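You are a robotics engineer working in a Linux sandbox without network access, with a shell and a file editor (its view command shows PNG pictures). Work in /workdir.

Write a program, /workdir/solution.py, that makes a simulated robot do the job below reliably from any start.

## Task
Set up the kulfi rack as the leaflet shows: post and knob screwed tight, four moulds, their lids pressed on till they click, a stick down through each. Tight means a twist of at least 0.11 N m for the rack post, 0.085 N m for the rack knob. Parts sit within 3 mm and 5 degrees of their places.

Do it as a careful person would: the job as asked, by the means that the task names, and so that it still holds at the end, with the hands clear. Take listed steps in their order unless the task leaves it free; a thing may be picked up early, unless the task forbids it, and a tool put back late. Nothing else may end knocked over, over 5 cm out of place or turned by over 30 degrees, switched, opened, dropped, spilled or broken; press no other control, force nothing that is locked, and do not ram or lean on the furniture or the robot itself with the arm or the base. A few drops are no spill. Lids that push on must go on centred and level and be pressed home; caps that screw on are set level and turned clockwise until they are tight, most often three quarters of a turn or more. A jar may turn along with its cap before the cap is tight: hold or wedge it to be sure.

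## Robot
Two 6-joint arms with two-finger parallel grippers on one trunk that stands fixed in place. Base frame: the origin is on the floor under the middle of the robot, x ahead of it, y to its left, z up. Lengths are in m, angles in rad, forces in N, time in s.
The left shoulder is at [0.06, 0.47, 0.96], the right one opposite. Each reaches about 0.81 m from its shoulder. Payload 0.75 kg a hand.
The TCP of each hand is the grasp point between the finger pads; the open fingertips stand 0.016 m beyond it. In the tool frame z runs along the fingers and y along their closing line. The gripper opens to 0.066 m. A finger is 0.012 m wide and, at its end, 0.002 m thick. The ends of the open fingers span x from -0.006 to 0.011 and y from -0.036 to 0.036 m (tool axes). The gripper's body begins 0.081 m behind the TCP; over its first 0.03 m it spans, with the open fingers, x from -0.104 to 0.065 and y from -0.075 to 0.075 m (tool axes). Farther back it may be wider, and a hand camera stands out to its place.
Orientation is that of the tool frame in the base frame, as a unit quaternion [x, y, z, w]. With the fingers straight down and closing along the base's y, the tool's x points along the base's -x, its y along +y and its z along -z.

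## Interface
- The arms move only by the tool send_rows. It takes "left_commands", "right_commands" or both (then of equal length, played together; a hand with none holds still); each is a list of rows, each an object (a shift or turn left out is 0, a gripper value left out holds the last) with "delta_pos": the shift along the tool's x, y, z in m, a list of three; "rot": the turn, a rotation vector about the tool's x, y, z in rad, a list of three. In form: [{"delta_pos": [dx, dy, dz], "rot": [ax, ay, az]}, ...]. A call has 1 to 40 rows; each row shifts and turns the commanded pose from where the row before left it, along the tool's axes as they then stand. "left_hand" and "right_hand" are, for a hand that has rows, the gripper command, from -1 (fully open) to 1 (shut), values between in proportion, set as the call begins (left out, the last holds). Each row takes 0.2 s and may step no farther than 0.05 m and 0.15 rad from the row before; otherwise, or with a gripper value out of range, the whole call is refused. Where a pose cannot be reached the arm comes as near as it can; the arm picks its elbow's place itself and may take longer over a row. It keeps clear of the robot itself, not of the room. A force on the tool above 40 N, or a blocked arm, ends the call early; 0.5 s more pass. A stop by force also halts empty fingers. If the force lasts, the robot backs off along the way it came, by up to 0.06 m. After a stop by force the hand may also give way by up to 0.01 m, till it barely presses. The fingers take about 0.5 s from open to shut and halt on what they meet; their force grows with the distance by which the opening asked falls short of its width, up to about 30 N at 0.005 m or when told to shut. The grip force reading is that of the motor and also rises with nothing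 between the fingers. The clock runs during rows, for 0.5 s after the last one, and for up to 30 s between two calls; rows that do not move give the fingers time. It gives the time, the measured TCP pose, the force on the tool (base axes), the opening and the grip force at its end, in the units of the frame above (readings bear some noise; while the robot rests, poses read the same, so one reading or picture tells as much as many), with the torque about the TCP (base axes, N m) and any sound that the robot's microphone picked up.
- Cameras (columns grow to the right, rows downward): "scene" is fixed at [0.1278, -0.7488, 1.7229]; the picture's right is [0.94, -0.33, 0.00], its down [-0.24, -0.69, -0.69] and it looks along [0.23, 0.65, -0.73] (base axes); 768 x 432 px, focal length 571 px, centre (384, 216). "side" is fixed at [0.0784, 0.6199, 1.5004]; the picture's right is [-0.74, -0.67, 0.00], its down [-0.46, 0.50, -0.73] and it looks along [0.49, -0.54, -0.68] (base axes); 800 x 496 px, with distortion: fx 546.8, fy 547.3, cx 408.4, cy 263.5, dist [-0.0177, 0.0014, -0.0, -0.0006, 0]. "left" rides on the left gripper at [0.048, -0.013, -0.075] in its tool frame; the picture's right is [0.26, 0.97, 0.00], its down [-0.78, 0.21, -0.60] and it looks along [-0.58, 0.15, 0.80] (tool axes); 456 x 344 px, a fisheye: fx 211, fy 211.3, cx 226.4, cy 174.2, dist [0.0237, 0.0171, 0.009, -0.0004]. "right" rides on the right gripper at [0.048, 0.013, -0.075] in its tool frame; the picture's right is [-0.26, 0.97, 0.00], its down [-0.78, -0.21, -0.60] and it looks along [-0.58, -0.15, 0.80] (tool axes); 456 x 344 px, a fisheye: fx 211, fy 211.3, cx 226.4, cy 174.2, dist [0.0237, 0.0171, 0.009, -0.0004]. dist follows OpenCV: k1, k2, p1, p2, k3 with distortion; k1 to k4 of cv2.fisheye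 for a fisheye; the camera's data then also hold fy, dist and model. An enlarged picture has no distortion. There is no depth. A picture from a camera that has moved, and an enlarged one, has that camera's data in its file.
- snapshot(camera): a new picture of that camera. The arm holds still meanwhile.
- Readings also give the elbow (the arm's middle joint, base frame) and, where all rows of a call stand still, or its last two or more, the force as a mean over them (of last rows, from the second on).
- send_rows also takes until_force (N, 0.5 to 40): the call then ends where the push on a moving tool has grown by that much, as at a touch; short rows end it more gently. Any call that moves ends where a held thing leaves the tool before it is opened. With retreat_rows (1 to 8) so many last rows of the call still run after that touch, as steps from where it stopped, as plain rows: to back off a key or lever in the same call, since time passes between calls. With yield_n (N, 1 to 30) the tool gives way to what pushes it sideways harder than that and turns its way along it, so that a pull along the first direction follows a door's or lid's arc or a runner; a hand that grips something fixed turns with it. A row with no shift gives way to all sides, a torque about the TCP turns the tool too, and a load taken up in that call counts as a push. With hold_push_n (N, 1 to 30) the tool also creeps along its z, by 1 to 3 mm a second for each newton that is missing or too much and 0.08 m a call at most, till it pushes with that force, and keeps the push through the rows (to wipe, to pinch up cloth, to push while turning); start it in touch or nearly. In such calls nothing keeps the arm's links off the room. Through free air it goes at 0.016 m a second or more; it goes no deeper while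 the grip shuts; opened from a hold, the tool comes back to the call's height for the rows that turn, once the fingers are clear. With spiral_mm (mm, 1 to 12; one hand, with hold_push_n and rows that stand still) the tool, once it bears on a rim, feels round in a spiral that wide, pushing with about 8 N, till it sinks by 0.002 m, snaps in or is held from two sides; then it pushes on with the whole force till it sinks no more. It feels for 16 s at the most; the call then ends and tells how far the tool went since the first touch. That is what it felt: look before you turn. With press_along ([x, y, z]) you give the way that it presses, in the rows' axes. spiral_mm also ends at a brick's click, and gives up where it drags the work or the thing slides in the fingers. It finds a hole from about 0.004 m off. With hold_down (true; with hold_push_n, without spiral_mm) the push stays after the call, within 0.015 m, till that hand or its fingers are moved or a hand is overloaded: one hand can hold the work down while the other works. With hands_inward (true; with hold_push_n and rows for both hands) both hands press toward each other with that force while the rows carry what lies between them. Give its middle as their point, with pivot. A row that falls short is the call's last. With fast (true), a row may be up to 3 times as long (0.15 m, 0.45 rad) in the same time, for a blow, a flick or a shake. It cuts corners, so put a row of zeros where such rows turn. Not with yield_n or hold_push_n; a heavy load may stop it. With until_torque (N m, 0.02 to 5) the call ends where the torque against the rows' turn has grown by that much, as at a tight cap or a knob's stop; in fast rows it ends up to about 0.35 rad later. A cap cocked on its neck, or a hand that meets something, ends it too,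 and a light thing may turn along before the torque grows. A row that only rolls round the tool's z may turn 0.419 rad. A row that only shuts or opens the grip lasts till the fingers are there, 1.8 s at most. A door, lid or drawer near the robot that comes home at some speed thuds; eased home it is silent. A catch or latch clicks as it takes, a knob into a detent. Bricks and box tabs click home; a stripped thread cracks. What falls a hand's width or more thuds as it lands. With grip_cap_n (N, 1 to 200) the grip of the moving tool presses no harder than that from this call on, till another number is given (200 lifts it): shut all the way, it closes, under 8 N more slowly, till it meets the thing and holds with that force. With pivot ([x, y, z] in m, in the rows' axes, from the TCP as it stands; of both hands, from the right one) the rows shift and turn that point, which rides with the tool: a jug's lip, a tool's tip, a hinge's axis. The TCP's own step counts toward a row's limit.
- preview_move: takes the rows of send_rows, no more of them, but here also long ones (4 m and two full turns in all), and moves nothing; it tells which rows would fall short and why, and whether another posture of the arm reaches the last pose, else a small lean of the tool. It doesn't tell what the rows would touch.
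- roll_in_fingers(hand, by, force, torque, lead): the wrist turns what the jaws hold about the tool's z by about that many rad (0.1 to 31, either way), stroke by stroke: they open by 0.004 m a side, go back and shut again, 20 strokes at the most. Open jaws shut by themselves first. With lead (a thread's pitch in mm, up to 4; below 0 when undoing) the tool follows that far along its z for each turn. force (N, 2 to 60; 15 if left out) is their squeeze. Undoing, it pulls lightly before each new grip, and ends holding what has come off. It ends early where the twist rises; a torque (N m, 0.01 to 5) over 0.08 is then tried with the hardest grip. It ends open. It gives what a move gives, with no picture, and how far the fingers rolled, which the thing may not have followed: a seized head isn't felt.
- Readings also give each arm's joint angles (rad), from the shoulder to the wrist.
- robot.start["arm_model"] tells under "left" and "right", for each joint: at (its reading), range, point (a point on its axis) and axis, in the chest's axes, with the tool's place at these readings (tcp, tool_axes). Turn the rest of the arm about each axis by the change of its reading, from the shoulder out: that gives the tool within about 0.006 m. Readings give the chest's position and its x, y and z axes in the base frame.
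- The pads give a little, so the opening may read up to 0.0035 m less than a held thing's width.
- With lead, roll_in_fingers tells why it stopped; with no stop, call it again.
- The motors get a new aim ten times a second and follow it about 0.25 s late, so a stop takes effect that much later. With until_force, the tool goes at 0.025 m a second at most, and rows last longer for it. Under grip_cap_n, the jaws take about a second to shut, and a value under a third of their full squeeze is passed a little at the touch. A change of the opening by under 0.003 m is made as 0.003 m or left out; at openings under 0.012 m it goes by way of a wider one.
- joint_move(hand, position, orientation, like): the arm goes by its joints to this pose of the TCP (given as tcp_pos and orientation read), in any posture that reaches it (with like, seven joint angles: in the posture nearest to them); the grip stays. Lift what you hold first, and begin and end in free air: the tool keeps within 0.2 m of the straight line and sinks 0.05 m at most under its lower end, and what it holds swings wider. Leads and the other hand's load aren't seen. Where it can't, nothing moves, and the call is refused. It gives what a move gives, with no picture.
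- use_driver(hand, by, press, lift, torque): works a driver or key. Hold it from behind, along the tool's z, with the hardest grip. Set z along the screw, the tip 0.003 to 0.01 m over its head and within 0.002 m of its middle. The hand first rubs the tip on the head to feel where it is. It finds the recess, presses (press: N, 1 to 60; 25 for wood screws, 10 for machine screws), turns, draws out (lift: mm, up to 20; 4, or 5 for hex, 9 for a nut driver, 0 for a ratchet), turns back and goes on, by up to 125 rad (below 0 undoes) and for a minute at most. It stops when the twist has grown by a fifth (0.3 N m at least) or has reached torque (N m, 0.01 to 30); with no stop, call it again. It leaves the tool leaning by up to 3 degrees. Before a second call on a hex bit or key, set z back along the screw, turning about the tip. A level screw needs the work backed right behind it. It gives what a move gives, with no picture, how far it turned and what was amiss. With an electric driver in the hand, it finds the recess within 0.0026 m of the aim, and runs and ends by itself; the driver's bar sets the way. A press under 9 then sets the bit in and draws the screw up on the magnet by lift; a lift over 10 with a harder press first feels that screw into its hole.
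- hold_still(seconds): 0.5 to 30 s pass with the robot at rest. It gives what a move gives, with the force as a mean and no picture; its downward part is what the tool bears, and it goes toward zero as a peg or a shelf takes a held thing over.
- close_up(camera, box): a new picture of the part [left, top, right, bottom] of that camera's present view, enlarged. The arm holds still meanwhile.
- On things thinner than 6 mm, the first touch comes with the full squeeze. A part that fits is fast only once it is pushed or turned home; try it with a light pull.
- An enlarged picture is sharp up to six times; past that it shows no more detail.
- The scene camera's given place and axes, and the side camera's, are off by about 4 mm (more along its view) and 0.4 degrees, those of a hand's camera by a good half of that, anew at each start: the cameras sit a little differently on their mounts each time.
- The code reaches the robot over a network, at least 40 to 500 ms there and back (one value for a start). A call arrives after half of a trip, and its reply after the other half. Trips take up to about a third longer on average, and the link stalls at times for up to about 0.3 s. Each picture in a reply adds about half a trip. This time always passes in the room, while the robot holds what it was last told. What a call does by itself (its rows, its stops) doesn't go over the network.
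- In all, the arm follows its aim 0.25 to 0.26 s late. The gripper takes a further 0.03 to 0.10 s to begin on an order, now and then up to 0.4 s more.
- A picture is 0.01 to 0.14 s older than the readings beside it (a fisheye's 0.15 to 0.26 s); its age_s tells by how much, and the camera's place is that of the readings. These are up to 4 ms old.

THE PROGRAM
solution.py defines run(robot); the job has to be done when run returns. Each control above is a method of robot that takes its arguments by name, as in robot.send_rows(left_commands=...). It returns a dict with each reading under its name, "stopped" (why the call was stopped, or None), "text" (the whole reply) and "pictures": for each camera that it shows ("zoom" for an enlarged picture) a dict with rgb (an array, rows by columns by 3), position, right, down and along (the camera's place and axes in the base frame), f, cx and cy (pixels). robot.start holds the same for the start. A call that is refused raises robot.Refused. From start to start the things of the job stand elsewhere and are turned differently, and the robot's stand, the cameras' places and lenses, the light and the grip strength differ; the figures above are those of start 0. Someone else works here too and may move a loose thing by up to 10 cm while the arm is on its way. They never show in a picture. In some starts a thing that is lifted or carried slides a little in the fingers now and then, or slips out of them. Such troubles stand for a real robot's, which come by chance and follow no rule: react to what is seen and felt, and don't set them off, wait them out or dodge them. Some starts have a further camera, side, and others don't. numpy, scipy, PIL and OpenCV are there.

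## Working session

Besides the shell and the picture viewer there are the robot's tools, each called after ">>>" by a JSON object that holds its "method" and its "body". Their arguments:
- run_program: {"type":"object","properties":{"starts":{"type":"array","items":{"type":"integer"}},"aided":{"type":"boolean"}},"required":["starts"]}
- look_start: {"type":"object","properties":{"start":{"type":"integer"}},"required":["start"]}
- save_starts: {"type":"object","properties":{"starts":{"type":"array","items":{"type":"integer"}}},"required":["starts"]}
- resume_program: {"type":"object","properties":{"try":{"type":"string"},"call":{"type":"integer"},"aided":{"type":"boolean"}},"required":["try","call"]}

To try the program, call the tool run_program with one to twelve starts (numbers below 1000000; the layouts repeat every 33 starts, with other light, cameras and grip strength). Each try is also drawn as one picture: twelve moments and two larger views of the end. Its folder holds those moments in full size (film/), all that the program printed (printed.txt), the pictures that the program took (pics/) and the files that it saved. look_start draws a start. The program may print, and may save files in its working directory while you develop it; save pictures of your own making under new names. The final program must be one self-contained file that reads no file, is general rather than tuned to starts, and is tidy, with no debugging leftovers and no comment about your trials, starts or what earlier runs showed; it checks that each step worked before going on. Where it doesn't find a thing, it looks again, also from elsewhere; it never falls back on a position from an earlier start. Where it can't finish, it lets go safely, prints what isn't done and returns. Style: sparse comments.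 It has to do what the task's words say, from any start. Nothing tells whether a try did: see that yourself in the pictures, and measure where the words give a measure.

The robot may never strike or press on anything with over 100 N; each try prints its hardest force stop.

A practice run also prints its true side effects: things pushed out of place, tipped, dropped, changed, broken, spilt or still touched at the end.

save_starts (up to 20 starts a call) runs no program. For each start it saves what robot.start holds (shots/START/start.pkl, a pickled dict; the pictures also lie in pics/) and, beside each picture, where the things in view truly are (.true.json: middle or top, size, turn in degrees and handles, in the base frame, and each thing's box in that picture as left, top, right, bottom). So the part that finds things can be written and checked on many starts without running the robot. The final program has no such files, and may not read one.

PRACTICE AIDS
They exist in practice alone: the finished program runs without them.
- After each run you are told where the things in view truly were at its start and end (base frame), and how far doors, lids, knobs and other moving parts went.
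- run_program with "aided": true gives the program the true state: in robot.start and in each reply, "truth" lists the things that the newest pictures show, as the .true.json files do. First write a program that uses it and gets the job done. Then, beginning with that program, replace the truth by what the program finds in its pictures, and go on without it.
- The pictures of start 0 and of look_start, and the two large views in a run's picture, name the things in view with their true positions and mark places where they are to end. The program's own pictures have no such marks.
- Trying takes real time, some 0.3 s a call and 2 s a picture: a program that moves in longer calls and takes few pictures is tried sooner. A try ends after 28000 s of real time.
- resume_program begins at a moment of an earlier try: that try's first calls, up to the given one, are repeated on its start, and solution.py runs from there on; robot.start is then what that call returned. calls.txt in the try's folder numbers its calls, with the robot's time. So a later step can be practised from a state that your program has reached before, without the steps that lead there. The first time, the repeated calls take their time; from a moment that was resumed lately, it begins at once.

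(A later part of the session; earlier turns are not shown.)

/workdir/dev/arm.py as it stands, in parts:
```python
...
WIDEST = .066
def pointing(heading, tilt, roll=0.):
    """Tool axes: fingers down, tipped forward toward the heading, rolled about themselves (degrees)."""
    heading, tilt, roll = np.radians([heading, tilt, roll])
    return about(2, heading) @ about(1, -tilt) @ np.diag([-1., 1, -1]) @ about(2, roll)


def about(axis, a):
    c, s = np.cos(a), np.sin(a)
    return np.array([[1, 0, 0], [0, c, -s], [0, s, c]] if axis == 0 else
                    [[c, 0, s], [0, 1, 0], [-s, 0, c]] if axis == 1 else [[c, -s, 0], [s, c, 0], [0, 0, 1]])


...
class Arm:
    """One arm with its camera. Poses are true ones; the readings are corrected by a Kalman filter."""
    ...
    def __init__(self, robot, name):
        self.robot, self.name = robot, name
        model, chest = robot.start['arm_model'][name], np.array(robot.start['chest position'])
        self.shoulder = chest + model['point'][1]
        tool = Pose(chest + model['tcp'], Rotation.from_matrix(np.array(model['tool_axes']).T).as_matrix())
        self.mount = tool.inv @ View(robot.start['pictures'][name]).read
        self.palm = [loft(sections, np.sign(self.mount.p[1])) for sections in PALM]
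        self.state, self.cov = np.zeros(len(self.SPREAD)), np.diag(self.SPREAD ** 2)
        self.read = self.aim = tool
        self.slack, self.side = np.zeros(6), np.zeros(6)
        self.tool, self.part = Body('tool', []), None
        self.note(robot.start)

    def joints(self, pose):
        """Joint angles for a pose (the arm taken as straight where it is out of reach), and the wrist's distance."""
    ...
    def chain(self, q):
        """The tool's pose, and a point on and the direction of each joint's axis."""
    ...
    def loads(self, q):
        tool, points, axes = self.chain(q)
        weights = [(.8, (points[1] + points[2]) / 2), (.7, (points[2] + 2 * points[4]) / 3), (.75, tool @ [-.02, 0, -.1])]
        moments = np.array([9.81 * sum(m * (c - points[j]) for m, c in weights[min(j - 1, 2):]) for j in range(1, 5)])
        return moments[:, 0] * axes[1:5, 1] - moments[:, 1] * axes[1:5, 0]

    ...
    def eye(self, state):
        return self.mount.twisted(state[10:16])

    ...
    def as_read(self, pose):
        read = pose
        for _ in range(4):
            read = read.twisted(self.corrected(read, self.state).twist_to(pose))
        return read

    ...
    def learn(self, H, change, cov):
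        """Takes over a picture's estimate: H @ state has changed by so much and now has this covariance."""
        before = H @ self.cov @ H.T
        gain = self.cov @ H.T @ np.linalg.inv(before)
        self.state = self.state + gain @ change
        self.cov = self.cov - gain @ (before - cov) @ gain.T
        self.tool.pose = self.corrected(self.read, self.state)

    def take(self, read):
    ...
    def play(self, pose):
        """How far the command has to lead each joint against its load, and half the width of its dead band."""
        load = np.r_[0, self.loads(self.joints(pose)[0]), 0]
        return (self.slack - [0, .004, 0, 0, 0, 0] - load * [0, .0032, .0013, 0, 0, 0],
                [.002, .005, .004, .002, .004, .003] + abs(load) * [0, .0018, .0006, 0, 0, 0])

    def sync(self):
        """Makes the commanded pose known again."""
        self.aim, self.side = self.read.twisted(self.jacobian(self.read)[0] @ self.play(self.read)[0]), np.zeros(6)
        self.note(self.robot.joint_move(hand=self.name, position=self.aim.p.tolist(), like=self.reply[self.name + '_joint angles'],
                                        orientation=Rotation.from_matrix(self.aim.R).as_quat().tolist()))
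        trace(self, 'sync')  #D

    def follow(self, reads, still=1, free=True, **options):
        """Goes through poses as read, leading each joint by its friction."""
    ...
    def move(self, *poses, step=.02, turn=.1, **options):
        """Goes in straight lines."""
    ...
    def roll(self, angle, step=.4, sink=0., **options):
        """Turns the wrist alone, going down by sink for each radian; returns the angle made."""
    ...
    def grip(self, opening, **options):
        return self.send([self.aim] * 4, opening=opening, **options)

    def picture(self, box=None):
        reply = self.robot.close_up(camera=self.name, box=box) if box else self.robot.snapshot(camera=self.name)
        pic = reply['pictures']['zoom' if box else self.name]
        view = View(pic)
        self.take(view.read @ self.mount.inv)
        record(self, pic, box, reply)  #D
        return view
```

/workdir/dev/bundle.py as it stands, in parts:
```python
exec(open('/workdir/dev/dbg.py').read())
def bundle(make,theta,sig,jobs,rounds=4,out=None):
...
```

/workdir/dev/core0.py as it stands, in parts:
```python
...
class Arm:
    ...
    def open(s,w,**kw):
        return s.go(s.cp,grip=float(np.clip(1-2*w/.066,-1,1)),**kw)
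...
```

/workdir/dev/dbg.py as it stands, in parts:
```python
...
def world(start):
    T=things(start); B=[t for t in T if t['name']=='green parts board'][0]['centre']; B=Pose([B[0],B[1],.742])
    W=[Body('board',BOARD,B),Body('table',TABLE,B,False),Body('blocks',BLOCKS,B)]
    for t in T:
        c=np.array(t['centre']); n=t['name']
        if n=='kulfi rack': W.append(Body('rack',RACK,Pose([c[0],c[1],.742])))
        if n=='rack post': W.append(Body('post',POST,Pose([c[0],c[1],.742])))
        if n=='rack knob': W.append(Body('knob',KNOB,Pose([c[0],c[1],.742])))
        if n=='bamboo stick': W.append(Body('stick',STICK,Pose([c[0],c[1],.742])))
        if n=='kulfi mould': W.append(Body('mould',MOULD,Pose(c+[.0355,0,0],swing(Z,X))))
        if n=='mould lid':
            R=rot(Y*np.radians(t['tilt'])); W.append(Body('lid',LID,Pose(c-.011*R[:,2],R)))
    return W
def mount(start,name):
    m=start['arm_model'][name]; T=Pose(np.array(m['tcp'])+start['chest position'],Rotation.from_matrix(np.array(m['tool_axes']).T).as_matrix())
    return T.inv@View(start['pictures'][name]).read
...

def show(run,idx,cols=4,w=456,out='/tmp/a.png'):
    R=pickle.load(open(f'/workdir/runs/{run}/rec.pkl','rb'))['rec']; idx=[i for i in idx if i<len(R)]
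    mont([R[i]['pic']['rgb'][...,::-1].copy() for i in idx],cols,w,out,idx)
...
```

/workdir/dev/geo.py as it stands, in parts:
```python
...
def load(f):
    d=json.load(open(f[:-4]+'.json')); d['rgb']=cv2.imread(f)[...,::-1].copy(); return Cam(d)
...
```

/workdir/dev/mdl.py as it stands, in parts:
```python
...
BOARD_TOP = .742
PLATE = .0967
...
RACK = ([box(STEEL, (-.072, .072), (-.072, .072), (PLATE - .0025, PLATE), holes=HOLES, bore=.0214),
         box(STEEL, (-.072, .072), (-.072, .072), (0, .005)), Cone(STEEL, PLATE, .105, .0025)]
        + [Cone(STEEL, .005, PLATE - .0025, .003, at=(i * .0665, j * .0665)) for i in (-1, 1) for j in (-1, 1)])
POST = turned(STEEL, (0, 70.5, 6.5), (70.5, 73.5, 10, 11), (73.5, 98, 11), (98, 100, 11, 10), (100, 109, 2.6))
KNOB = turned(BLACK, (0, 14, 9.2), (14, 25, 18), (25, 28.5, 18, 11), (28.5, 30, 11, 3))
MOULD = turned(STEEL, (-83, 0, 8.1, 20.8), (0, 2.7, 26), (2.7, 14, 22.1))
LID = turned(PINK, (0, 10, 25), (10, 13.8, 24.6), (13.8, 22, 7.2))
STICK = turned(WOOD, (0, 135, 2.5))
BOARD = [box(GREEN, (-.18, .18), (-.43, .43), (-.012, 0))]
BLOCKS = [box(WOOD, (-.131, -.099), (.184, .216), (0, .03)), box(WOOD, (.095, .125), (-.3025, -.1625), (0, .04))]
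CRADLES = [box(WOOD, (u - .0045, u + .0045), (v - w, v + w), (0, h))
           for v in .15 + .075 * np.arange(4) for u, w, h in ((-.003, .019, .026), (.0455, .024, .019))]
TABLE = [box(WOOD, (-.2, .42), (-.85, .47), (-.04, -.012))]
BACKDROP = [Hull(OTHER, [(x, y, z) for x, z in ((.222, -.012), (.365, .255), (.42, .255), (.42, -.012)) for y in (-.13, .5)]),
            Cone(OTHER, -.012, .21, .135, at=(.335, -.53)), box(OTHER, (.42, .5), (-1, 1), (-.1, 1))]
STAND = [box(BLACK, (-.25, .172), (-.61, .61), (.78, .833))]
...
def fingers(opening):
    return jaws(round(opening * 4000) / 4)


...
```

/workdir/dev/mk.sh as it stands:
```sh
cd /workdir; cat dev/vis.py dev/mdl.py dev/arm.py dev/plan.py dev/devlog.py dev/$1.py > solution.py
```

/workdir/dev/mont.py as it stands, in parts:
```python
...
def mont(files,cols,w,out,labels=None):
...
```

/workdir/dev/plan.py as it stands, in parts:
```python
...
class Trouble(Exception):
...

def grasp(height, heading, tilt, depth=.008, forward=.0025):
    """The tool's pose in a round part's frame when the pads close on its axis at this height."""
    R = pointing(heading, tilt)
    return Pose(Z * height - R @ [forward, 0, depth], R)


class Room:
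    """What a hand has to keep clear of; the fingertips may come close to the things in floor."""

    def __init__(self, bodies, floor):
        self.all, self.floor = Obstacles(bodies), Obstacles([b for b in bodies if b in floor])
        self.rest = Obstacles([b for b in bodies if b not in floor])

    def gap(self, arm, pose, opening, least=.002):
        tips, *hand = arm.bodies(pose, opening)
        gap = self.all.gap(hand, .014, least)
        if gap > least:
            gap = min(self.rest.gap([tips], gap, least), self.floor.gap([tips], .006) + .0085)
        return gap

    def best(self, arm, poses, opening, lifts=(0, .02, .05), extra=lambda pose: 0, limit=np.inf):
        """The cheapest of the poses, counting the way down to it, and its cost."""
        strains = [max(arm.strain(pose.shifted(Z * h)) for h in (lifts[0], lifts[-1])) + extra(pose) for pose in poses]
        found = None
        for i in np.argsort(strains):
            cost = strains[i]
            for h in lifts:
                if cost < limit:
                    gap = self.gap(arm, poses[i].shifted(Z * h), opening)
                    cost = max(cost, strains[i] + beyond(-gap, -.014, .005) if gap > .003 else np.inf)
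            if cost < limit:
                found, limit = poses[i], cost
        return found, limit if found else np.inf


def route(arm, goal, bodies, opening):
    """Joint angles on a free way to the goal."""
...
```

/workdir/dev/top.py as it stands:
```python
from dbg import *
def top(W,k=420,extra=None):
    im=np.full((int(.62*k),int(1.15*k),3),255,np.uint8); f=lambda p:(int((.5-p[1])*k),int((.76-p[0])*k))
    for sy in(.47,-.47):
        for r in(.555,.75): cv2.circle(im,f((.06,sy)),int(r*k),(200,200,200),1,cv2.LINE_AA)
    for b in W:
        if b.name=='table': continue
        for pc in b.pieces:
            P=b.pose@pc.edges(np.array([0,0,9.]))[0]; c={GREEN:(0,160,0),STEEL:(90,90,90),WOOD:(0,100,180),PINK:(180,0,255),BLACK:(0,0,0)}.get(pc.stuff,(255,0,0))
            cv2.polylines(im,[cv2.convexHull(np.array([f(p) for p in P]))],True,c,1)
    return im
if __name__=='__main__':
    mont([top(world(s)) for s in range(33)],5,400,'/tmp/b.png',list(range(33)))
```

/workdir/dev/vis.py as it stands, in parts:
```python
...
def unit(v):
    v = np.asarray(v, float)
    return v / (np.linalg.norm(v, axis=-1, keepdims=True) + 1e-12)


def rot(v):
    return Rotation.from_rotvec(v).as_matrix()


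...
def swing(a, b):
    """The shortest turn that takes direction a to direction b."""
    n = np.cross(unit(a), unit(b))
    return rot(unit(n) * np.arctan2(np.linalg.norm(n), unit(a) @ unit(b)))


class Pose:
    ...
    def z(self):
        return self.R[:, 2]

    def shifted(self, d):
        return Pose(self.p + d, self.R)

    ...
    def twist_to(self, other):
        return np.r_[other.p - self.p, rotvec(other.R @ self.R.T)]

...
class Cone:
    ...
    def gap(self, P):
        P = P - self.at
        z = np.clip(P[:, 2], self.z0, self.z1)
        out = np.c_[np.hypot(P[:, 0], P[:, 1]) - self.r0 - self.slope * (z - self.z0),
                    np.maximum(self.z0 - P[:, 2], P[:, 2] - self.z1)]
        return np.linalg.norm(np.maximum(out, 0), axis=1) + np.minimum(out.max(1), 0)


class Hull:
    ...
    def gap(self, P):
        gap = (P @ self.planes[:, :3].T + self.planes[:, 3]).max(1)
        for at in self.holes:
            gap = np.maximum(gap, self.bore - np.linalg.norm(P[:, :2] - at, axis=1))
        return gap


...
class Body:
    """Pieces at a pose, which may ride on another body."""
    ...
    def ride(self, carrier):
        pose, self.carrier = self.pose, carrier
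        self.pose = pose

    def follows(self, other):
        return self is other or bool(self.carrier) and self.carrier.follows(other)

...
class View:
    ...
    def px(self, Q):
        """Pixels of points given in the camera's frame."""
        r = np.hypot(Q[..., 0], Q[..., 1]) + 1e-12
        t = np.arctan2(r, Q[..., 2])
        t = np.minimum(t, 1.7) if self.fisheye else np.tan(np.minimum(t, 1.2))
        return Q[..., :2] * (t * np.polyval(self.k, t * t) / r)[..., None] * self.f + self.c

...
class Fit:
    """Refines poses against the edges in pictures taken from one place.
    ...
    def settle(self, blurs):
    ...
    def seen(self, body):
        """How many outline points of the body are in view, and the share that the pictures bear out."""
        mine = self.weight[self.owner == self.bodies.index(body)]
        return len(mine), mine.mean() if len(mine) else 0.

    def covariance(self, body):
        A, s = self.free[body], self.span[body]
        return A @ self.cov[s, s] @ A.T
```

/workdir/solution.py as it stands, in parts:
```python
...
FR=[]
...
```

```bash
cd /workdir; sed -i 's/load \* \[0, .0032, .0013, 0, 0, 0\]/load * [0, .0032, .0013, .003, .009, 0]/' dev/arm.py
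cat > dev/job.py <<'E'
# ---------------------------------------------------------------- seeing and going

TURNS = range(0, 360, 15)


def lying(shift, turn=.002):
    """The spread of a thing that stays on its support."""
    return np.diag([shift, shift, .0003, .002, .002, turn])


def loose(shift, turn):
    return np.diag([shift] * 3 + [turn] * 3)


def bearing(a, b):
    return np.degrees(np.arctan2(b[1] - a[1], b[0] - a[0]))


def apart(a, b):
    return np.hypot(a[0] - b[0], a[1] - b[1])


class Cell:
    """The two arms and what they know of the bench."""

    def __init__(self, robot):
        self.robot, self.left, self.right = robot, Arm(robot, 'left'), Arm(robot, 'right')
        self.board = Body('board', BOARD)
        self.table, self.blocks = Body('table', TABLE, carrier=self.board), Body('blocks', BLOCKS, carrier=self.board)
        self.cradles = Body('cradles', CRADLES, carrier=self.board)
        self.rough = [self.table, self.cradles, Body('backdrop', BACKDROP, carrier=self.board), Body('stand', STAND)]
        self.rack, self.parts = Body('rack', RACK), []

    def other(self, arm):
        return self.right if arm is self.left else self.left

    def around(self, arm, but=()):
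        """All that the arm could meet."""
        other = self.other(arm)
        things = [self.board, self.blocks, self.rack] + self.rough + self.parts
        return [b for b in things if b not in but] + other.bodies(other.pose, other.opening)

    def room(self, arm, but=(), floor=()):
        return Room(self.around(arm, but), [self.board, self.table, *floor])

    def look(self, arm, free=None, only=None, focus=None):
        """Corrects the arm, and the free bodies, by a picture; a focus (point, radius) enlarges it."""
        free = free or {}
        view = arm.picture(focus)
        pose, H = arm.camera()
        camera = Body('camera', [], pose)
        arm.tool.ride(camera)
        bodies = self.around(arm) + [Body('fingers', fingers(arm.opening), carrier=arm.tool)]
        traced = only or [self.board, self.blocks, self.rack] + [b for b in self.parts if not b.follows(arm.tool)
                                                                 and not b.follows(self.other(arm).tool)]
        fit = Fit([view], camera, bodies, {camera: np.linalg.cholesky(H @ arm.cov @ H.T), **free}, traced + list(free))
        arm.tool.ride(None)
        arm.learn(H, pose.twist_to(camera.pose), fit.covariance(camera))
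        sighted(arm, fit, pose, free)  #D
        return fit

    def calibrate(self, arm):
        """Finds how the camera sits on the hand, from the fingertips."""
        view, pose, H = arm.picture(), arm.eye(arm.state), np.eye(len(arm.state))[10:16]
        camera, tips = Body('camera', [], pose), Body('tips', fingers(arm.opening)[:2])
        bodies = [tips, Body('knuckles', fingers(arm.opening)[2:])]
        fit = Fit([view], camera, bodies, {camera: np.linalg.cholesky(H @ arm.cov @ H.T)}, [tips])
        arm.learn(H, pose.twist_to(camera.pose), fit.covariance(camera))
        log('mount', arm.state[10:16] * 1000, fit.seen(tips))  #D

    def go(self, arm, goal, opening=None):
        """Travels through free air."""
        path = route(arm, goal, self.around(arm, [arm.part]), max(opening or 0, arm.opening))
        errors = np.linspace(arm.joints(arm.read)[0] - arm.joints(arm.pose)[0],
                             arm.joints(arm.as_read(goal))[0] - path[-1], len(path) + 1)
        arm.follow([arm.chain(q)[0] for q in path + errors[1:]], still=2, opening=opening)
        log('  go miss', (arm.pose.twist_to(goal) * 1000).round(), 'q', path[-1].round(2))  #D

    def park(self, arm):
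        side = np.sign(arm.shoulder[1])
        home = Pose([.3, side * .42, 1.02], pointing(-side * 10, 10))
        if np.linalg.norm(arm.pose.p - home.p) > .03:
            self.go(arm, home)

    def watch(self, arm, point, across, keep):
        """Places the arm to see the point, crosswise to another direction and clear of the bodies in keep."""
        own = bearing(arm.shoulder, point)
        poses = [Pose(point - R @ [0, 0, far], R) for far in (.14, .17) for tilt in (50, 62)
                 for R in (pointing(own + k, tilt) for k in range(-45, 46, 15))]
        room = Room(self.around(arm) + keep, [])
        blind = lambda pose: 6 * (unit(pose.z * [1, 1, 0]) @ unit(across * [1, 1, 0])) ** 4 + 10 * apart(pose.p, point)
        pose = room.best(arm, [p for p in poses if room.all.gap(arm.bodies(p, WIDEST), .026, .025) > .025], WIDEST, (0,), blind)[0]
        if pose is None:
            raise Trouble('no place to watch from')
        if np.linalg.norm(arm.pose.p - pose.p) > .035:
            self.go(arm, pose, WIDEST)
            self.look(arm)


# ---------------------------------------------------------------- handling

class Part(Body):
    """A round part: where it is gripped (height, width, how deep, hand's tilts against its axis), and its lowest point."""
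    KINDS = dict(post=(POST, .087, .022, .003, range(30, 70, 10), 0), knob=(KNOB, .02, .036, .008, range(20, 70, 10), 0),
                 mould=(MOULD, .0135, .0442, .008, range(70, 110, 5), -.083), lid=(LID, .018, .0144, .012, range(10, 70, 10), 0),
                 stick=(STICK, .123, .005, .008, range(10, 50, 10), 0))

    def __init__(self, name, pose):
        pieces, self.height, self.width, self.depth, self.tilts, foot = self.KINDS[name]
        super().__init__(name, pieces, pose)
        self.foot, self.opening = Z * foot, min(self.width + .02, .06)

    def grasp(self, heading, tilt):
        R = pointing(heading, tilt)
        if self.name == 'lid':
            corner = R @ [.0084, 0, .016]
            return Pose(Z * (.0146 - corner[2]) - (R @ [.0035, 0, .0135]) * [1, 1, 0], R)
        return Pose(Z * self.height - R @ [.0025, 0, self.depth], R)


class Hands(Cell):
    def plan(self, arm, part, goal):
        """The best grasp, in the part's frame, for bringing it to the goal, and its cost."""
        here, there = self.room(arm, [part], [self.cradles]), self.room(arm, [part], [self.rack] + self.seated())
        options = []
        for tilt in part.tilts:
            grasps = [part.grasp(k, tilt) for k in TURNS]
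            pose, a = here.best(arm, [part.pose @ g for g in grasps], part.opening)
            b = there.best(arm, [goal @ g for g in grasps], part.opening, (.005, .03, .06))[1] if pose else 0
            options.append((a + b + tilt / 50, pose and part.pose.inv @ pose))
        log('plan', part.name, [round(float(o[0]), 1) for o in options])  #D
        return min(options, key=lambda option: option[0])[::-1]

    def seated(self):
        return [part for part in self.parts if part.carrier is self.rack]

    def pick(self, arm, part, grasp):
        self.go(arm, (part.pose @ grasp).shifted(Z * .05), part.opening)
        self.look(arm, {part: lying(.003)})
        arm.settle((part.pose @ grasp).shifted(Z * .018), within=.001)
        self.look(arm, {part: lying(.001)})
        arm.move((part.pose @ grasp).shifted(Z * .004), step=.004)
        arm.settle(part.pose @ grasp, height=.001, tries=4)
        log('at grasp', (part.pose @ grasp).twist_to(arm.pose) * 1000)  #D
        arm.grip(0)
        arm.part = part
        part.ride(arm.tool)
        arm.move(arm.pose.shifted(Z * .05), step=.005, still=2)

    def measure(self, arm, anchors, point, watcher=None, shift=.0015, turn=.02):
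        """Finds the held part against the anchors, with one camera or two."""
        part = arm.part
        fit = self.look(arm, {part: loose(shift, turn)}, anchors)
        if watcher:
            depth = np.r_[unit(part.pose.p - fit.camera.pose.p), 0, 0, 0] * .002
            spread = np.linalg.cholesky(fit.covariance(part) + np.outer(depth, depth) + loose(.0003, .005) ** 2)
            fit = self.look(watcher, {part: spread}, anchors, (point, .035))
        return fit

    def aim(self, arm, at, foot):
        """The pose with the held part upright and its foot at a point, the hand heading like at."""
        R = swing(at.R @ arm.part.local.z, Z) @ at.R
        return Pose(foot - R @ (arm.part.local @ arm.part.foot), R)

    def hover(self, arm, mouth, anchors, watched=True):
        """Brings the held part's foot exactly over a point; returns the hand's pose for that."""
        part, watcher = arm.part, self.other(arm) if watched else None
        seat = Pose(mouth - part.foot)
        poses = [seat @ Pose(R=about(2, np.radians(k))) @ part.local.inv for k in range(0, 360, 10)]
        at = self.room(arm, [part], anchors).best(arm, poses, part.opening, (0, .03))[0]
        self.go(arm, self.aim(arm, at, mouth + Z * .03))
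        self.measure(arm, None, mouth, shift=.003, turn=.05)
        if watcher:
            self.watch(watcher, mouth, at.z, arm.bodies(at, part.opening))
        arm.settle(self.aim(arm, at, mouth + Z * .014), part.local @ part.foot, .001)
        self.measure(arm, anchors, mouth, watcher)
        for k in range(4):
            arm.settle(self.aim(arm, at, mouth + Z * (.008 - .001 * k)), part.local @ part.foot, .0004)
            self.measure(arm, anchors, mouth, watcher)
            log('over', (part.pose @ part.foot - mouth) * 1000, part.pose.z)  #D
            if apart(part.pose @ part.foot, mouth) < .0007 and part.pose.z[2] > .9995:
                break
        return at

    def release(self, arm, carrier, pose):
        part, arm.part = arm.part, None
        arm.grip(part.opening)
        part.ride(carrier)
        part.pose = pose
        arm.move(arm.pose.shifted(Z * .035 - arm.pose.z * .02), step=.005)

    def drag(self, spot):
        arm, rack = self.right, self.rack
        grasps = [Pose(R=about(2, k * np.pi / 2)) @ Pose([-.038, 0, PLATE + .006], pointing(0, tilt))
                  for k in range(4) for tilt in (0, 10, 20, 30)]
        pose = self.room(arm, [rack]).best(arm, [rack.pose @ g for g in grasps], .058, extra=lambda p: p.z[2] * -5)[0]
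        grasp = rack.pose.inv @ pose
        self.go(arm, pose.shifted(Z * .05), .058)
        self.look(arm, {rack: lying(.003, .02)})
        arm.settle((rack.pose @ grasp).shifted(Z * .022), within=.001)
        self.look(arm)
        arm.move(rack.pose @ grasp, step=.004)
        arm.grip(0)
        rack.ride(arm.tool)
        arm.move(arm.pose.shifted((spot - rack.pose.p) * [1, 1, 0] + Z * .002), step=.005)
        rack.ride(None)
        rack.pose = Pose([*rack.pose.p[:2], BOARD_TOP], swing(rack.pose.z, Z) @ rack.pose.R)
        arm.grip(.058)
        arm.move(arm.pose.shifted(Z * .05), step=.005, still=2)
        self.look(arm, {rack: lying(.005, .06)})

    def set_on(self, part, top, stud, anchors):
        """Sets the post or the knob on a stud of that length which stands on top."""
        arm = self.left
        self.pick(arm, part, self.plan(arm, part, Pose(top))[0])
        self.measure(arm, None, top, shift=.002, turn=.04)
        at = self.hover(arm, top + Z * stud, anchors)
        arm.move(self.aim(arm, at, top + Z * (stud - .003)), step=.001, free=False)
        log('foot', (part.pose @ part.foot - top) * 1000)  #D
        arm.move(self.aim(arm, at, top), step=.001, free=False)
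        log('foot', (part.pose @ part.foot - top) * 1000)  #D
        self.measure(arm, anchors, top + Z * stud, self.right)
        log('foot', (part.pose @ part.foot - top) * 1000)  #D
        self.release(arm, self.rack, Pose(top + Z * .004))
E
cat > dev/devlog.py <<'E'
import pickle
LOG=open('log.txt','w'); REC=[]; FR=[]
def fmt(x):
    if isinstance(x,Pose): return f'<{np.round(x.p*1000,1).tolist()} z{np.round(x.z,3).tolist()}>'.replace(', ',' ')
    if isinstance(x,np.ndarray): return '['+' '.join(f'{v:.4g}' for v in np.round(x.ravel(),3 if abs(x).max()<1.01 else 2 if abs(x).max()<7 else 1)+0)+']'
    if isinstance(x,float): return f'{x:.4g}'
    if isinstance(x,tuple): return '('+' '.join(fmt(v) for v in x)+')'
    return str(x)
def log(*a): print(*[fmt(x) for x in a],file=LOG,flush=True)
def trace(A,what,*a):
    r=A.reply; e=A.aim.twist_to(A.read)
    extra=[l for l in r['text'].split('\n') if not l.startswith(('left_','right_','chest','time_s','left joints','right joints'))]
    log(' .',round(r['time_s']),A.name[0],what,*[x for x in a if x],(A.pose.p*1000).round(1),'lag',(e[:3]*1000).round(),'F',A.force.round(),'Tz',r[A.name+'_wrist_torque'][2],'op',round(A.opening*1e4)/10,round(A.squeeze),*extra)
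def record(A,pic,box,reply,cam=None):
    pic=dict(pic); pic['rgb']=cv2.imencode('.jpg',np.ascontiguousarray(pic['rgb'][...,::-1]),[1,95,cv2.IMWRITE_JPEG_SAMPLING_FACTOR,0x111111])[1]
    REC.append(dict(pic=pic,cam=cam or A.name,zoom=box,arm=A.name,op=A.opening,hand=(A.pose.p,A.pose.R),eye=(A.camera()[0].p,A.camera()[0].R),truth=reply.get('truth')))
def sighted(A,f,before,free):
    t=before.twist_to(f.camera.pose); o=f.outlines[0]
    REC[-1].update(eye=(f.camera.pose.p,f.camera.pose.R),uv=o.uv,w=f.weight,bodies=[(b.name,b.pose.p,b.pose.R) for b in f.bodies],before=(before.p,before.R))
    log('pic',len(REC)-1,A.name[0],'zoom' if REC[-1]['zoom'] else '',(t[:3]*1000).round(1),np.degrees(t[3:]).round(1),len(f.weight),round(float(f.weight.mean()),2) if len(f.weight) else 0,*[(b.name,b.pose,f.seen(b)[0],round(float(f.seen(b)[1]),2)) for b in free])
def friction(A,back,free,start):
    q=A.joints(A.read)[0]; FR.append(dict(arm=A.name,q=q,load=A.loads(q),lag=back@A.read.twist_to(A.aim),side=A.side.copy(),free=free,moved=back@start.twist_to(A.read),slack=A.slack.copy()))
def tru(*names):
    if REC[-1]['truth']: log('TRUE',*[(t['name'].split()[-1],t['centre'],t['yaw'],t['tilt']) for t in REC[-1]['truth'] if any(n in t['name'] for n in names)])
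def dump(robot): pickle.dump(dict(rec=REC,start=robot.start,fr=FR),open('rec.pkl','wb'))
def trueworld(J,T):
    B=[t for t in T if t['name']=='green parts board'][0]['centre']; J.board.pose=Pose([B[0],B[1],.742])
    for t in T:
        c=np.array(t['centre']); n=t['name']; add=lambda n,p:J.parts.append(Part(n,p))
        if n=='kulfi rack': J.rack.pose=Pose([c[0],c[1],.742],rot(Z*np.radians(t['yaw']+90)))
        if n=='rack post': add('post',Pose(c-.0545*Z))
        if n=='rack knob': add('knob',Pose(c-.015*Z))
        if n=='bamboo stick': add('stick',Pose(c-.0675*Z))
        if n=='kulfi mould': add('mould',Pose(c+[.0345,0,0],swing(Z,X)) if t['tilt']>45 else Pose(c+.0345*Z))
        if n=='mould lid':
            R=rot(Y*np.radians(t['tilt'])); add('lid',Pose(c-.011*R[:,2],R))
def named(J,n): return [b for b in J.parts if b.name==n]
E
python3 - <<'E'
s=open('/workdir/dev/arm.py').read()
a=s.index("    def picture(self")
s=s[:a]+'''    def picture(self, focus=None):
        """The camera's view, or the part of it around a focus (point, radius)."""
        box = None
        if focus:
            Q = self.camera()[0].inv @ focus[0]
            half = np.clip(self.lens.f[0] * focus[1] / np.linalg.norm(Q), 38, 150)
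            middle = np.clip(self.lens.px(Q), half, self.lens.size - half)
            box = np.r_[middle - half, middle + half].astype(int).tolist()
        reply = self.robot.close_up(camera=self.name, box=box) if box else self.robot.snapshot(camera=self.name)
        view = View(reply['pictures']['zoom' if box else self.name])
        self.take(view.read @ self.mount.inv)
        record(self, reply['pictures']['zoom' if box else self.name], box, reply)  #D
        return view
'''
s=s.replace("        self.mount = tool.inv @ View(robot.start['pictures'][name]).read\n","        self.lens = View(robot.start['pictures'][name])\n        self.mount = tool.inv @ self.lens.read\n")
open('/workdir/dev/arm.py','w').write(s)
s=open('/workdir/dev/plan.py').read()
a=s.index("def grasp(");b=s.index("class Room")
open('/workdir/dev/plan.py','w').write(s[:a]+s[b:])
s=open('/workdir/dev/dbg.py').read()
a=s.index("def show(")
s=s[:a]+'''def load(run): return pickle.load(open(glob.glob(f'/workdir/runs/{run}*/rec.pkl')[0],'rb'))
def image(r,dots=True,w=456):
    im=cv2.imdecode(r['pic']['rgb'],1); k=w/im.shape[1]; im=cv2.resize(im,None,fx=k,fy=k,interpolation=cv2.INTER_CUBIC)
    if dots and 'uv' in r:
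        for u,x in zip((r['uv']+.5)*k-.5,r['w']): cv2.circle(im,(int(u[0]*16),int(u[1]*16)),11,(255,0,0) if x>.5 else (0,0,255),-1,cv2.LINE_AA,4)
    return im
def show(run,idx,cols=4,w=456,dots=1,out='/tmp/a.png'):
    R=load(run)['rec']; idx=[i for i in idx if i<len(R)]
    mont([image(R[i],dots,w) for i in idx],cols,w,out,idx)
if __name__=='__main__' and len(sys.argv)>2: show(sys.argv[1],eval(sys.argv[2]),*map(int,sys.argv[3:]))
'''
s=s.replace("Body('table',TABLE,B,False)","Body('table',TABLE,B)")
open('/workdir/dev/dbg.py','w').write(s)
E
echo 'cd /workdir; cat dev/vis.py dev/mdl.py dev/arm.py dev/plan.py dev/job.py dev/devlog.py dev/$1.py > solution.py; python3 -m py_compile solution.py' > dev/mk.sh
cat > dev/e6.py <<'E'
def run(robot):
    J=Hands(robot)
    try: main(robot,J,J.left,J.right)
    finally: dump(robot)
def main(robot,J,L,R):
    L.sync(); R.sync(); trueworld(J,robot.start['truth']); B=J.board.pose; rack=J.rack
    post,knob=named(J,'post')[0],named(J,'knob')[0]
    J.go(R,Pose([B.p[0]-.1,B.p[1]-.2,.95],pointing(30,10))); J.calibrate(R); J.look(R)
    J.go(L,Pose([B.p[0]-.13,B.p[1]+.27,.95],pointing(-30,10))); J.calibrate(L); J.look(L)
    J.drag(np.array([.335,-.09,.742])); tru('kulfi rack','board'); J.park(R)
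    def screw(part,h,depth,n,cap):
        J.park(L); head=bearing(R.shoulder,rack.pose.p)
        G=lambda:Pose(part.pose.p+Z*(h+depth),pointing(head,0))
        J.go(R,G().shifted(Z*.04),part.opening); J.look(R,{rack:lying(.003,.05),part:loose(.001,.005)}); R.settle(G().shifted(Z*.015)); J.look(R); R.settle(G()); tru('rack')
        R.roll(-2.4)
        for k in range(n):
            R.grip(0,grip_cap_n=cap); a=0
            for i in range(4):
                d=R.roll(1.2,.3,.00016,until_torque=.2); a+=d
                if R.reply['stopped']: break
            R.grip(part.opening); R.picture(); tru('rack')
            if R.reply['stopped'] or a<4.5: R.sync()
            R.roll(-2.4-R.joints(R.read)[0][5])
        R.roll(2.4); R.move(R.pose.shifted(Z*.04),step=.005); part.pose=part.pose.shifted(-Z*.004); J.look(R,{rack:lying(.004,.3),part:loose(.002,.005)}); J.park(R)
    J.set_on(post,rack.pose@[0,0,PLATE],.0083,[rack]); J.look(L); tru('rack')
    screw(post,.086,.003,6,200)
    J.set_on(knob,post.pose@[0,0,.1],.009,[post]); J.look(L); tru('rack')
    screw(knob,.02,.007,6,200)
E
sh dev/mk.sh e6; python3 dev/top.py
```

```text
(no output)
```

View /tmp/b.png

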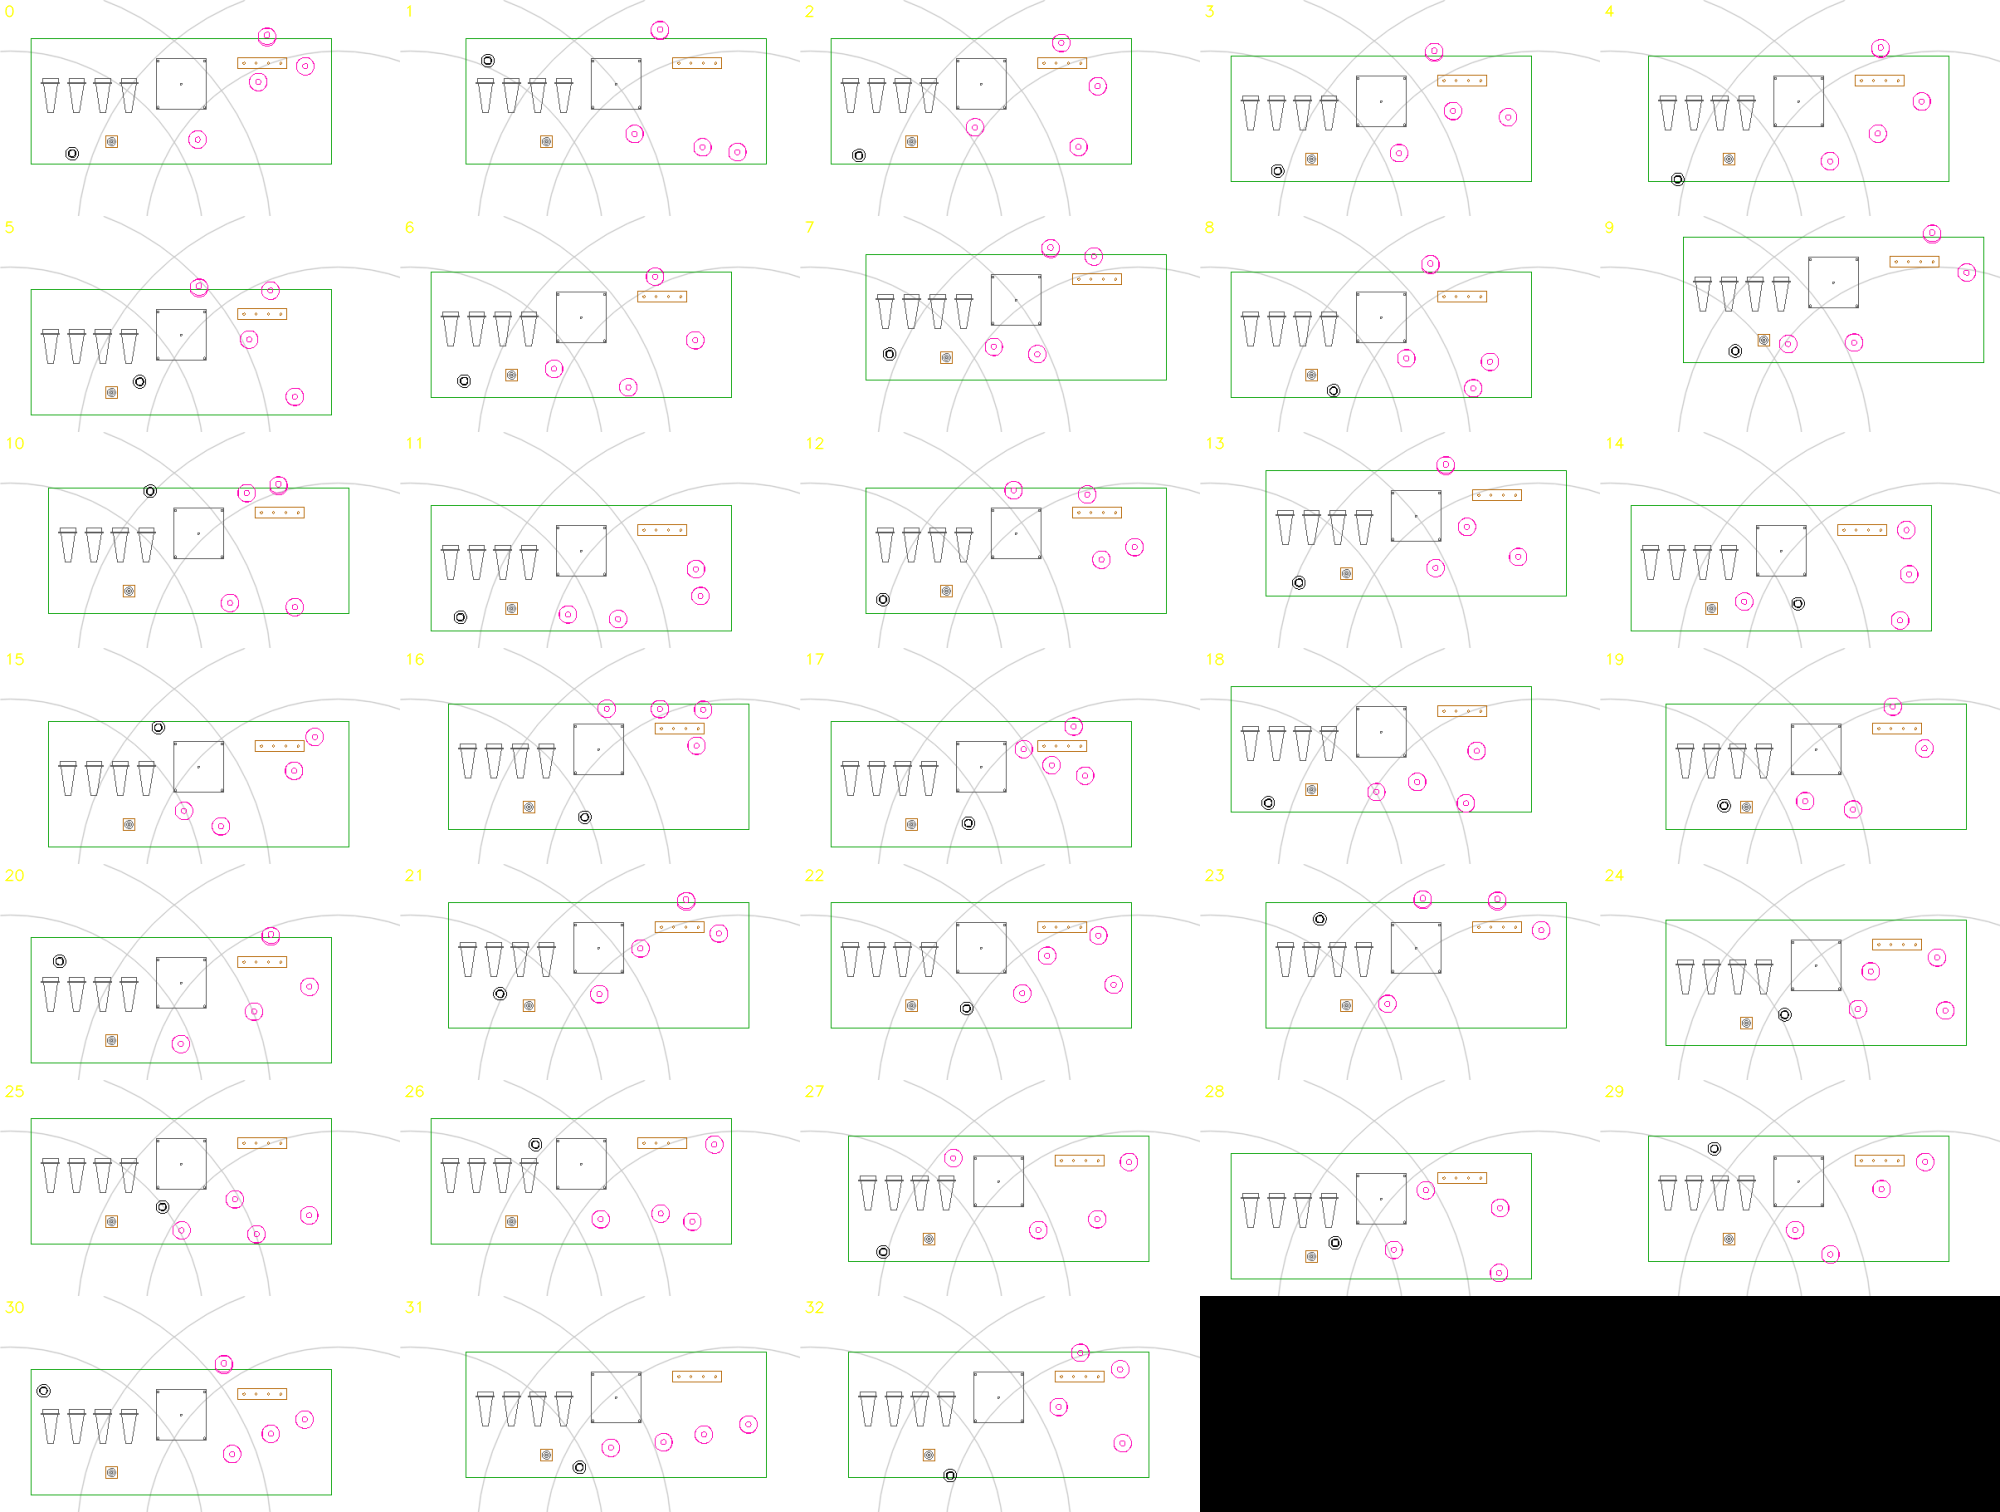

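>>> {"method": "run_program", "body": {"starts": [12], "aided": true}}

```text
start 12: the program crashed; ended at 70 s after 31 calls; force stops 0; side effects: ku post is still touched; ku post does not stay where it was left; picture: runs/013_start12/film.png
truly, at the start (base frame, m): kulfi mould middle [0.436, 0.03, 0.775], turned -90.0 degrees; bamboo stick middle [0.529, -0.3, 0.809], turned -90.0 degrees; kulfi mould middle [0.436, 0.105, 0.775], turned -90.0 degrees; bamboo stick middle [0.529, -0.335, 0.809], turned -90.0 degrees; kulfi mould middle [0.436, 0.18, 0.775], turned -90.0 degrees; bamboo stick middle [0.529, -0.37, 0.809], turned -90.0 degrees; kulfi mould middle [0.436, 0.255, 0.775], turned -90.0 degrees; bamboo stick middle [0.529, -0.405, 0.809], turned -90.0 degrees; rack post middle [0.304, 0.08, 0.796], turned -90.0 degrees; rack knob middle [0.28, 0.262, 0.757], turned 83.0 degrees; mould lid middle [0.43, -0.46, 0.753], turned 113.0 degrees; mould lid middle [0.394, -0.365, 0.753], turned 91.0 degrees; mould lid middle [0.593, -0.113, 0.753], turned 70.0 degrees; mould lid middle [0.581, -0.324, 0.753], turned 62.0 degrees; kulfi rack middle [0.469, -0.12, 0.794], turned -90.0 degrees; green parts board middle [0.419, -0.12, 0.756], turned -90.0 degrees
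truly, at the end (base frame, m): kulfi mould middle [0.436, 0.03, 0.775], turned -90.0 degrees; bamboo stick middle [0.529, -0.3, 0.809], turned -90.0 degrees; kulfi mould middle [0.436, 0.105, 0.775], turned -90.0 degrees; bamboo stick middle [0.529, -0.335, 0.809], turned -90.0 degrees; kulfi mould middle [0.436, 0.18, 0.775], turned -90.0 degrees; bamboo stick middle [0.529, -0.37, 0.809], turned -90.0 degrees; kulfi mould middle [0.436, 0.255, 0.775], turned -90.0 degrees; bamboo stick middle [0.529, -0.405, 0.809], turned -90.0 degrees; rack post middle [0.34, -0.089, 0.933], turned -170.0 degrees; rack knob middle [0.28, 0.262, 0.757], turned 83.0 degrees; mould lid middle [0.43, -0.46, 0.753], turned 113.0 degrees; mould lid middle [0.394, -0.365, 0.753], turned 91.0 degrees; mould lid middle [0.593, -0.113, 0.753], turned 70.0 degrees; mould lid middle [0.581, -0.324, 0.753], turned 62.0 degrees; kulfi rack middle [0.337, -0.091, 0.794], turned -91.0 degrees; green parts board middle [0.419, -0.12, 0.756], turned -90.0 degrees
Traceback (most recent call last):
  File "solution.py", line 1004, in run
    try: main(robot,J,J.left,J.right)
         ~~~~^^^^^^^^^^^^^^^^^^^^^^^^
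  File "solution.py", line 1026, in main
    J.set_on(post,rack.pose@[0,0,PLATE],.0083,[rack]); J.look(L); tru('rack')
    ~~~~~~~~^^^^^^^^^^^^^^^^^^^^^^^^^^^^^^^^^^^^^^^^^
  File "solution.py", line 957, in set_on
    at = self.hover(arm, top + Z * stud, anchors)
  File "solution.py", line 914, in hover
    self.watch(watcher, mouth, at.z, arm.bodies(at, part.opening))
    ~~~~~~~~~~^^^^^^^^^^^^^^^^^^^^^^^^^^^^^^^^^^^^^^^^^^^^^^^^^^^^
  File "solution.py", line 832, in watch
    pose = room.best(arm, [p for p in poses if room.all.gap(arm.bodies(p, WIDEST), .026, .025) > .025], WIDEST, (0,), blind)[0]
           ~~~~~~~~~^^^^^^^^^^^^^^^^^^^^^^^^^^^^^^^^^^^^^^^^^^^^^^^^^^^^^^^^^^^^^^^^^^^^^^^^^^^^^^^^^^^^^^^^^^^^^^^^^^^^^^^^
  File "solution.py", line 710, in best
    gap = self.gap(arm, poses[i].shifted(Z * h), opening)
  File "solution.py", line 699, in gap
    gap = min(self.rest.gap([tips], gap, least), self.floor.gap([tips], .006) + .0085)
                                                 ~~~~~~~~~~~~~~^^^^^^^^^^^^^^
  File "solution.py", line 200, in gap
    rough = np.linalg.norm(self.centres[:, None] - centres, axis=2) - self.radii[:, None] - radii
                           ~~~~~~~~~~~~~~~~~~~~~~^~~~~~~~~
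ValueError: operands could not be broadcast together with shapes (0,1) (2,3)
```

```bash
cd /workdir; cut -c1-230 runs/013*/log.txt | head -150
```

```text
 . 1 l sync [274.1 96.2 1068] lag [1 -1 -11] F [-1 0 -2] Tz 0 op 66.1 0
 . 2 r sync [330.7 -127.3 1036] lag [0 0 -12] F [0 -1 -2] Tz 0.03 op 66.1 0
 . 6 r send 15 [318.6 -318.8 950.2] lag [-1 1 -7] F [8 5 1] Tz -0.05 op 66.1 0
  go miss [0 -1 0 -1 -1 -1] q [0.52 -0.03 2.01 0 0.99 0]
mount [-2.36 1.33 5.97 -2.2 -1.1 0.99] (121 0.7465)
pic 1 r  [-3.9 5.9 2] [4.1 -0.2 -4.2] 643 0.7
 . 11 l send 12 [289.7 149.9 948.9] lag [-1 0 -14] F [7 -10 1] Tz 0.06 op 66.1 0
  go miss [-1 0 1 -3 0 0] q [-0.99 0.27 1.67 0.09 1.05 -0.5]
mount [-0.76 -1.6 -3.13 -2.31 -0.79 5.36] (111 0.7421)
pic 3 l  [-5.4 -2 -2] [-1.5 -1.2 -0.3] 686 0.59
 . 16 r send 16 {'right_hand': -0.7575757575757576} [431.1 -121.3 895.2] lag [-3 -5 -8] F [-6 -8 1] Tz -0.22 op 58.1 0
  go miss [0 1 0 -3 -3 1] q [0.91 0.62 1.44 -0.57 0.83 1.25]
pic 4 r  [-0.7 0 -3.6] [0.2 0.2 0.1] 877 0.67 (rack <[470.0 -119.9 741.4] z[0.0 0.001 1.0]> 483 0.63)
 . 20 r send 8 [431.6 -118.9 866.7] lag [-1 -1 -3] F [1 2 4] Tz -0.18 op 58.1 0
pic 5 r  [-1.8 0.3 -0.7] [0 -0.3 0.1] 849 0.57
 . 23 r send 7 [433.1 -119.7 844.6] lag [-1 0 -3] F [0 2 4] Tz -0.2 op 58.1 0
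 . 25 r send 4 {'right_hand': 1.0} [433.1 -119.6 844.1] lag [-1 0 -4] F [-2 -3 5] Tz 0.02 op 33.3 32
 . 32 r send 29 [300.9 -91.2 843.4] lag [2 -5 -20] F [7 11 -8] Tz 0.12 op 33.3 32
 . 34 r send 4 {'right_hand': -0.7575757575757576} [298.3 -90 844.8] lag [-1 -3 -18] F [4 9 -4] Tz 0.02 op 58.4 0
 . 37 r send 13 [296 -89.3 895.5] lag [-2 -5 -21] F [0 0 -6] Tz 0.17 op 58.4 0
pic 6 r  [0.8 0.1 1] [0.1 0.3 0.1] 799 0.66 (rack <[337.0 -91.4 741.4] z[-0.003 0.002 1.0]> 444 0.65)
TRUE (rack [0.337, -0.091, 0.794] -91 0) (board [0.419, -0.12, 0.756] -90 0)
 . 43 r send 23 [298.2 -420.1 1019] lag [0 0 -5] F [8 2 0] Tz 0.01 op 58.4 0
  go miss [2 0 1 4 4 1] q [0.21 -0.29 1.98 -0.01 1.27 0.04]
plan post [0.9, 0.9, 1.3, 1.6]
 . 48 l send 16 {'left_hand': -0.2727272727272725} [303.8 79.3 885.8] lag [0 1 -1] F [0 2 3] Tz 0.04 op 42 0
  go miss [0 1 -3 5 1 -2] q [-1.25 0.5 1.77 0.98 0.7 -1.71]
pic 7 l  [2 0.5 -1.6] [0.4 0 0.1] 768 0.53 (post <[304.6 79.7 741.4] z[-0.0 -0.001 1.0]> 90 0.34)
 . 51 l send 10 [304.2 79.9 850.6] lag [1 1 -1] F [0 -1 5] Tz 0.23 op 42 0
pic 8 l  [0.2 0 -0.2] [0 0 0] 625 0.49 (post <[304.5 79.7 741.5] z[-0.0 -0.001 1.0]> 106 0.28)
 . 54 l send 5 [304.8 80.1 836.3] lag [1 1 -1] F [1 -2 4] Tz 0.19 op 42 0
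 . 55 l send 2 [304.5 80.9 832] lag [0 4 -3] F [-2 5 3] Tz 0.21 op 42 0
 . 57 l send 2 [304.5 79.4 832] lag [0 5 -4] F [-2 9 4] Tz 0.07 op 42 0
at grasp [0.01 -0.2 -0.39 0.91 0.72 2.49]
 . 59 l send 4 {'left_hand': 1.0} [304.4 78.3 832.1] lag [0 3 -4] F [-2 2 6] Tz 0.22 op 20.6 32
 . 62 l send 12 [303.7 78.8 876.2] lag [-2 6 -24] F [0 -1 -9] Tz -0.23 op 20.6 32
pic 9 l  [0 0.1 -0.2] [0.1 0 -0.1] 804 0.54 (post <[303.5 80.0 786.3] z[-0.002 -0.014 1.0]> 123 0.39)
 . 69 l send 27 [337.5 -90.3 968.5] lag [-2 2 -11] F [-11 14 -4] Tz 0.13 op 20.6 32
  go miss [-1 -1 -2 -2 6 -6] q [-0.98 0.83 0.9 -0.53 0.92 0.9]
pic 10 l  [1 0.8 2] [0.5 -0.1 0.1] 623 0.66 (post <[340.5 -89.3 879.4] z[-0.006 -0.005 1.0]> 127 0.56)
```

```bash
cd /workdir; sed -i 's/room = Room(self.around(arm) + keep, \[\])/room = Room(self.around(arm) + keep, [self.board])/' dev/job.py; sh dev/mk.sh e6
```

```text
(no output)
```

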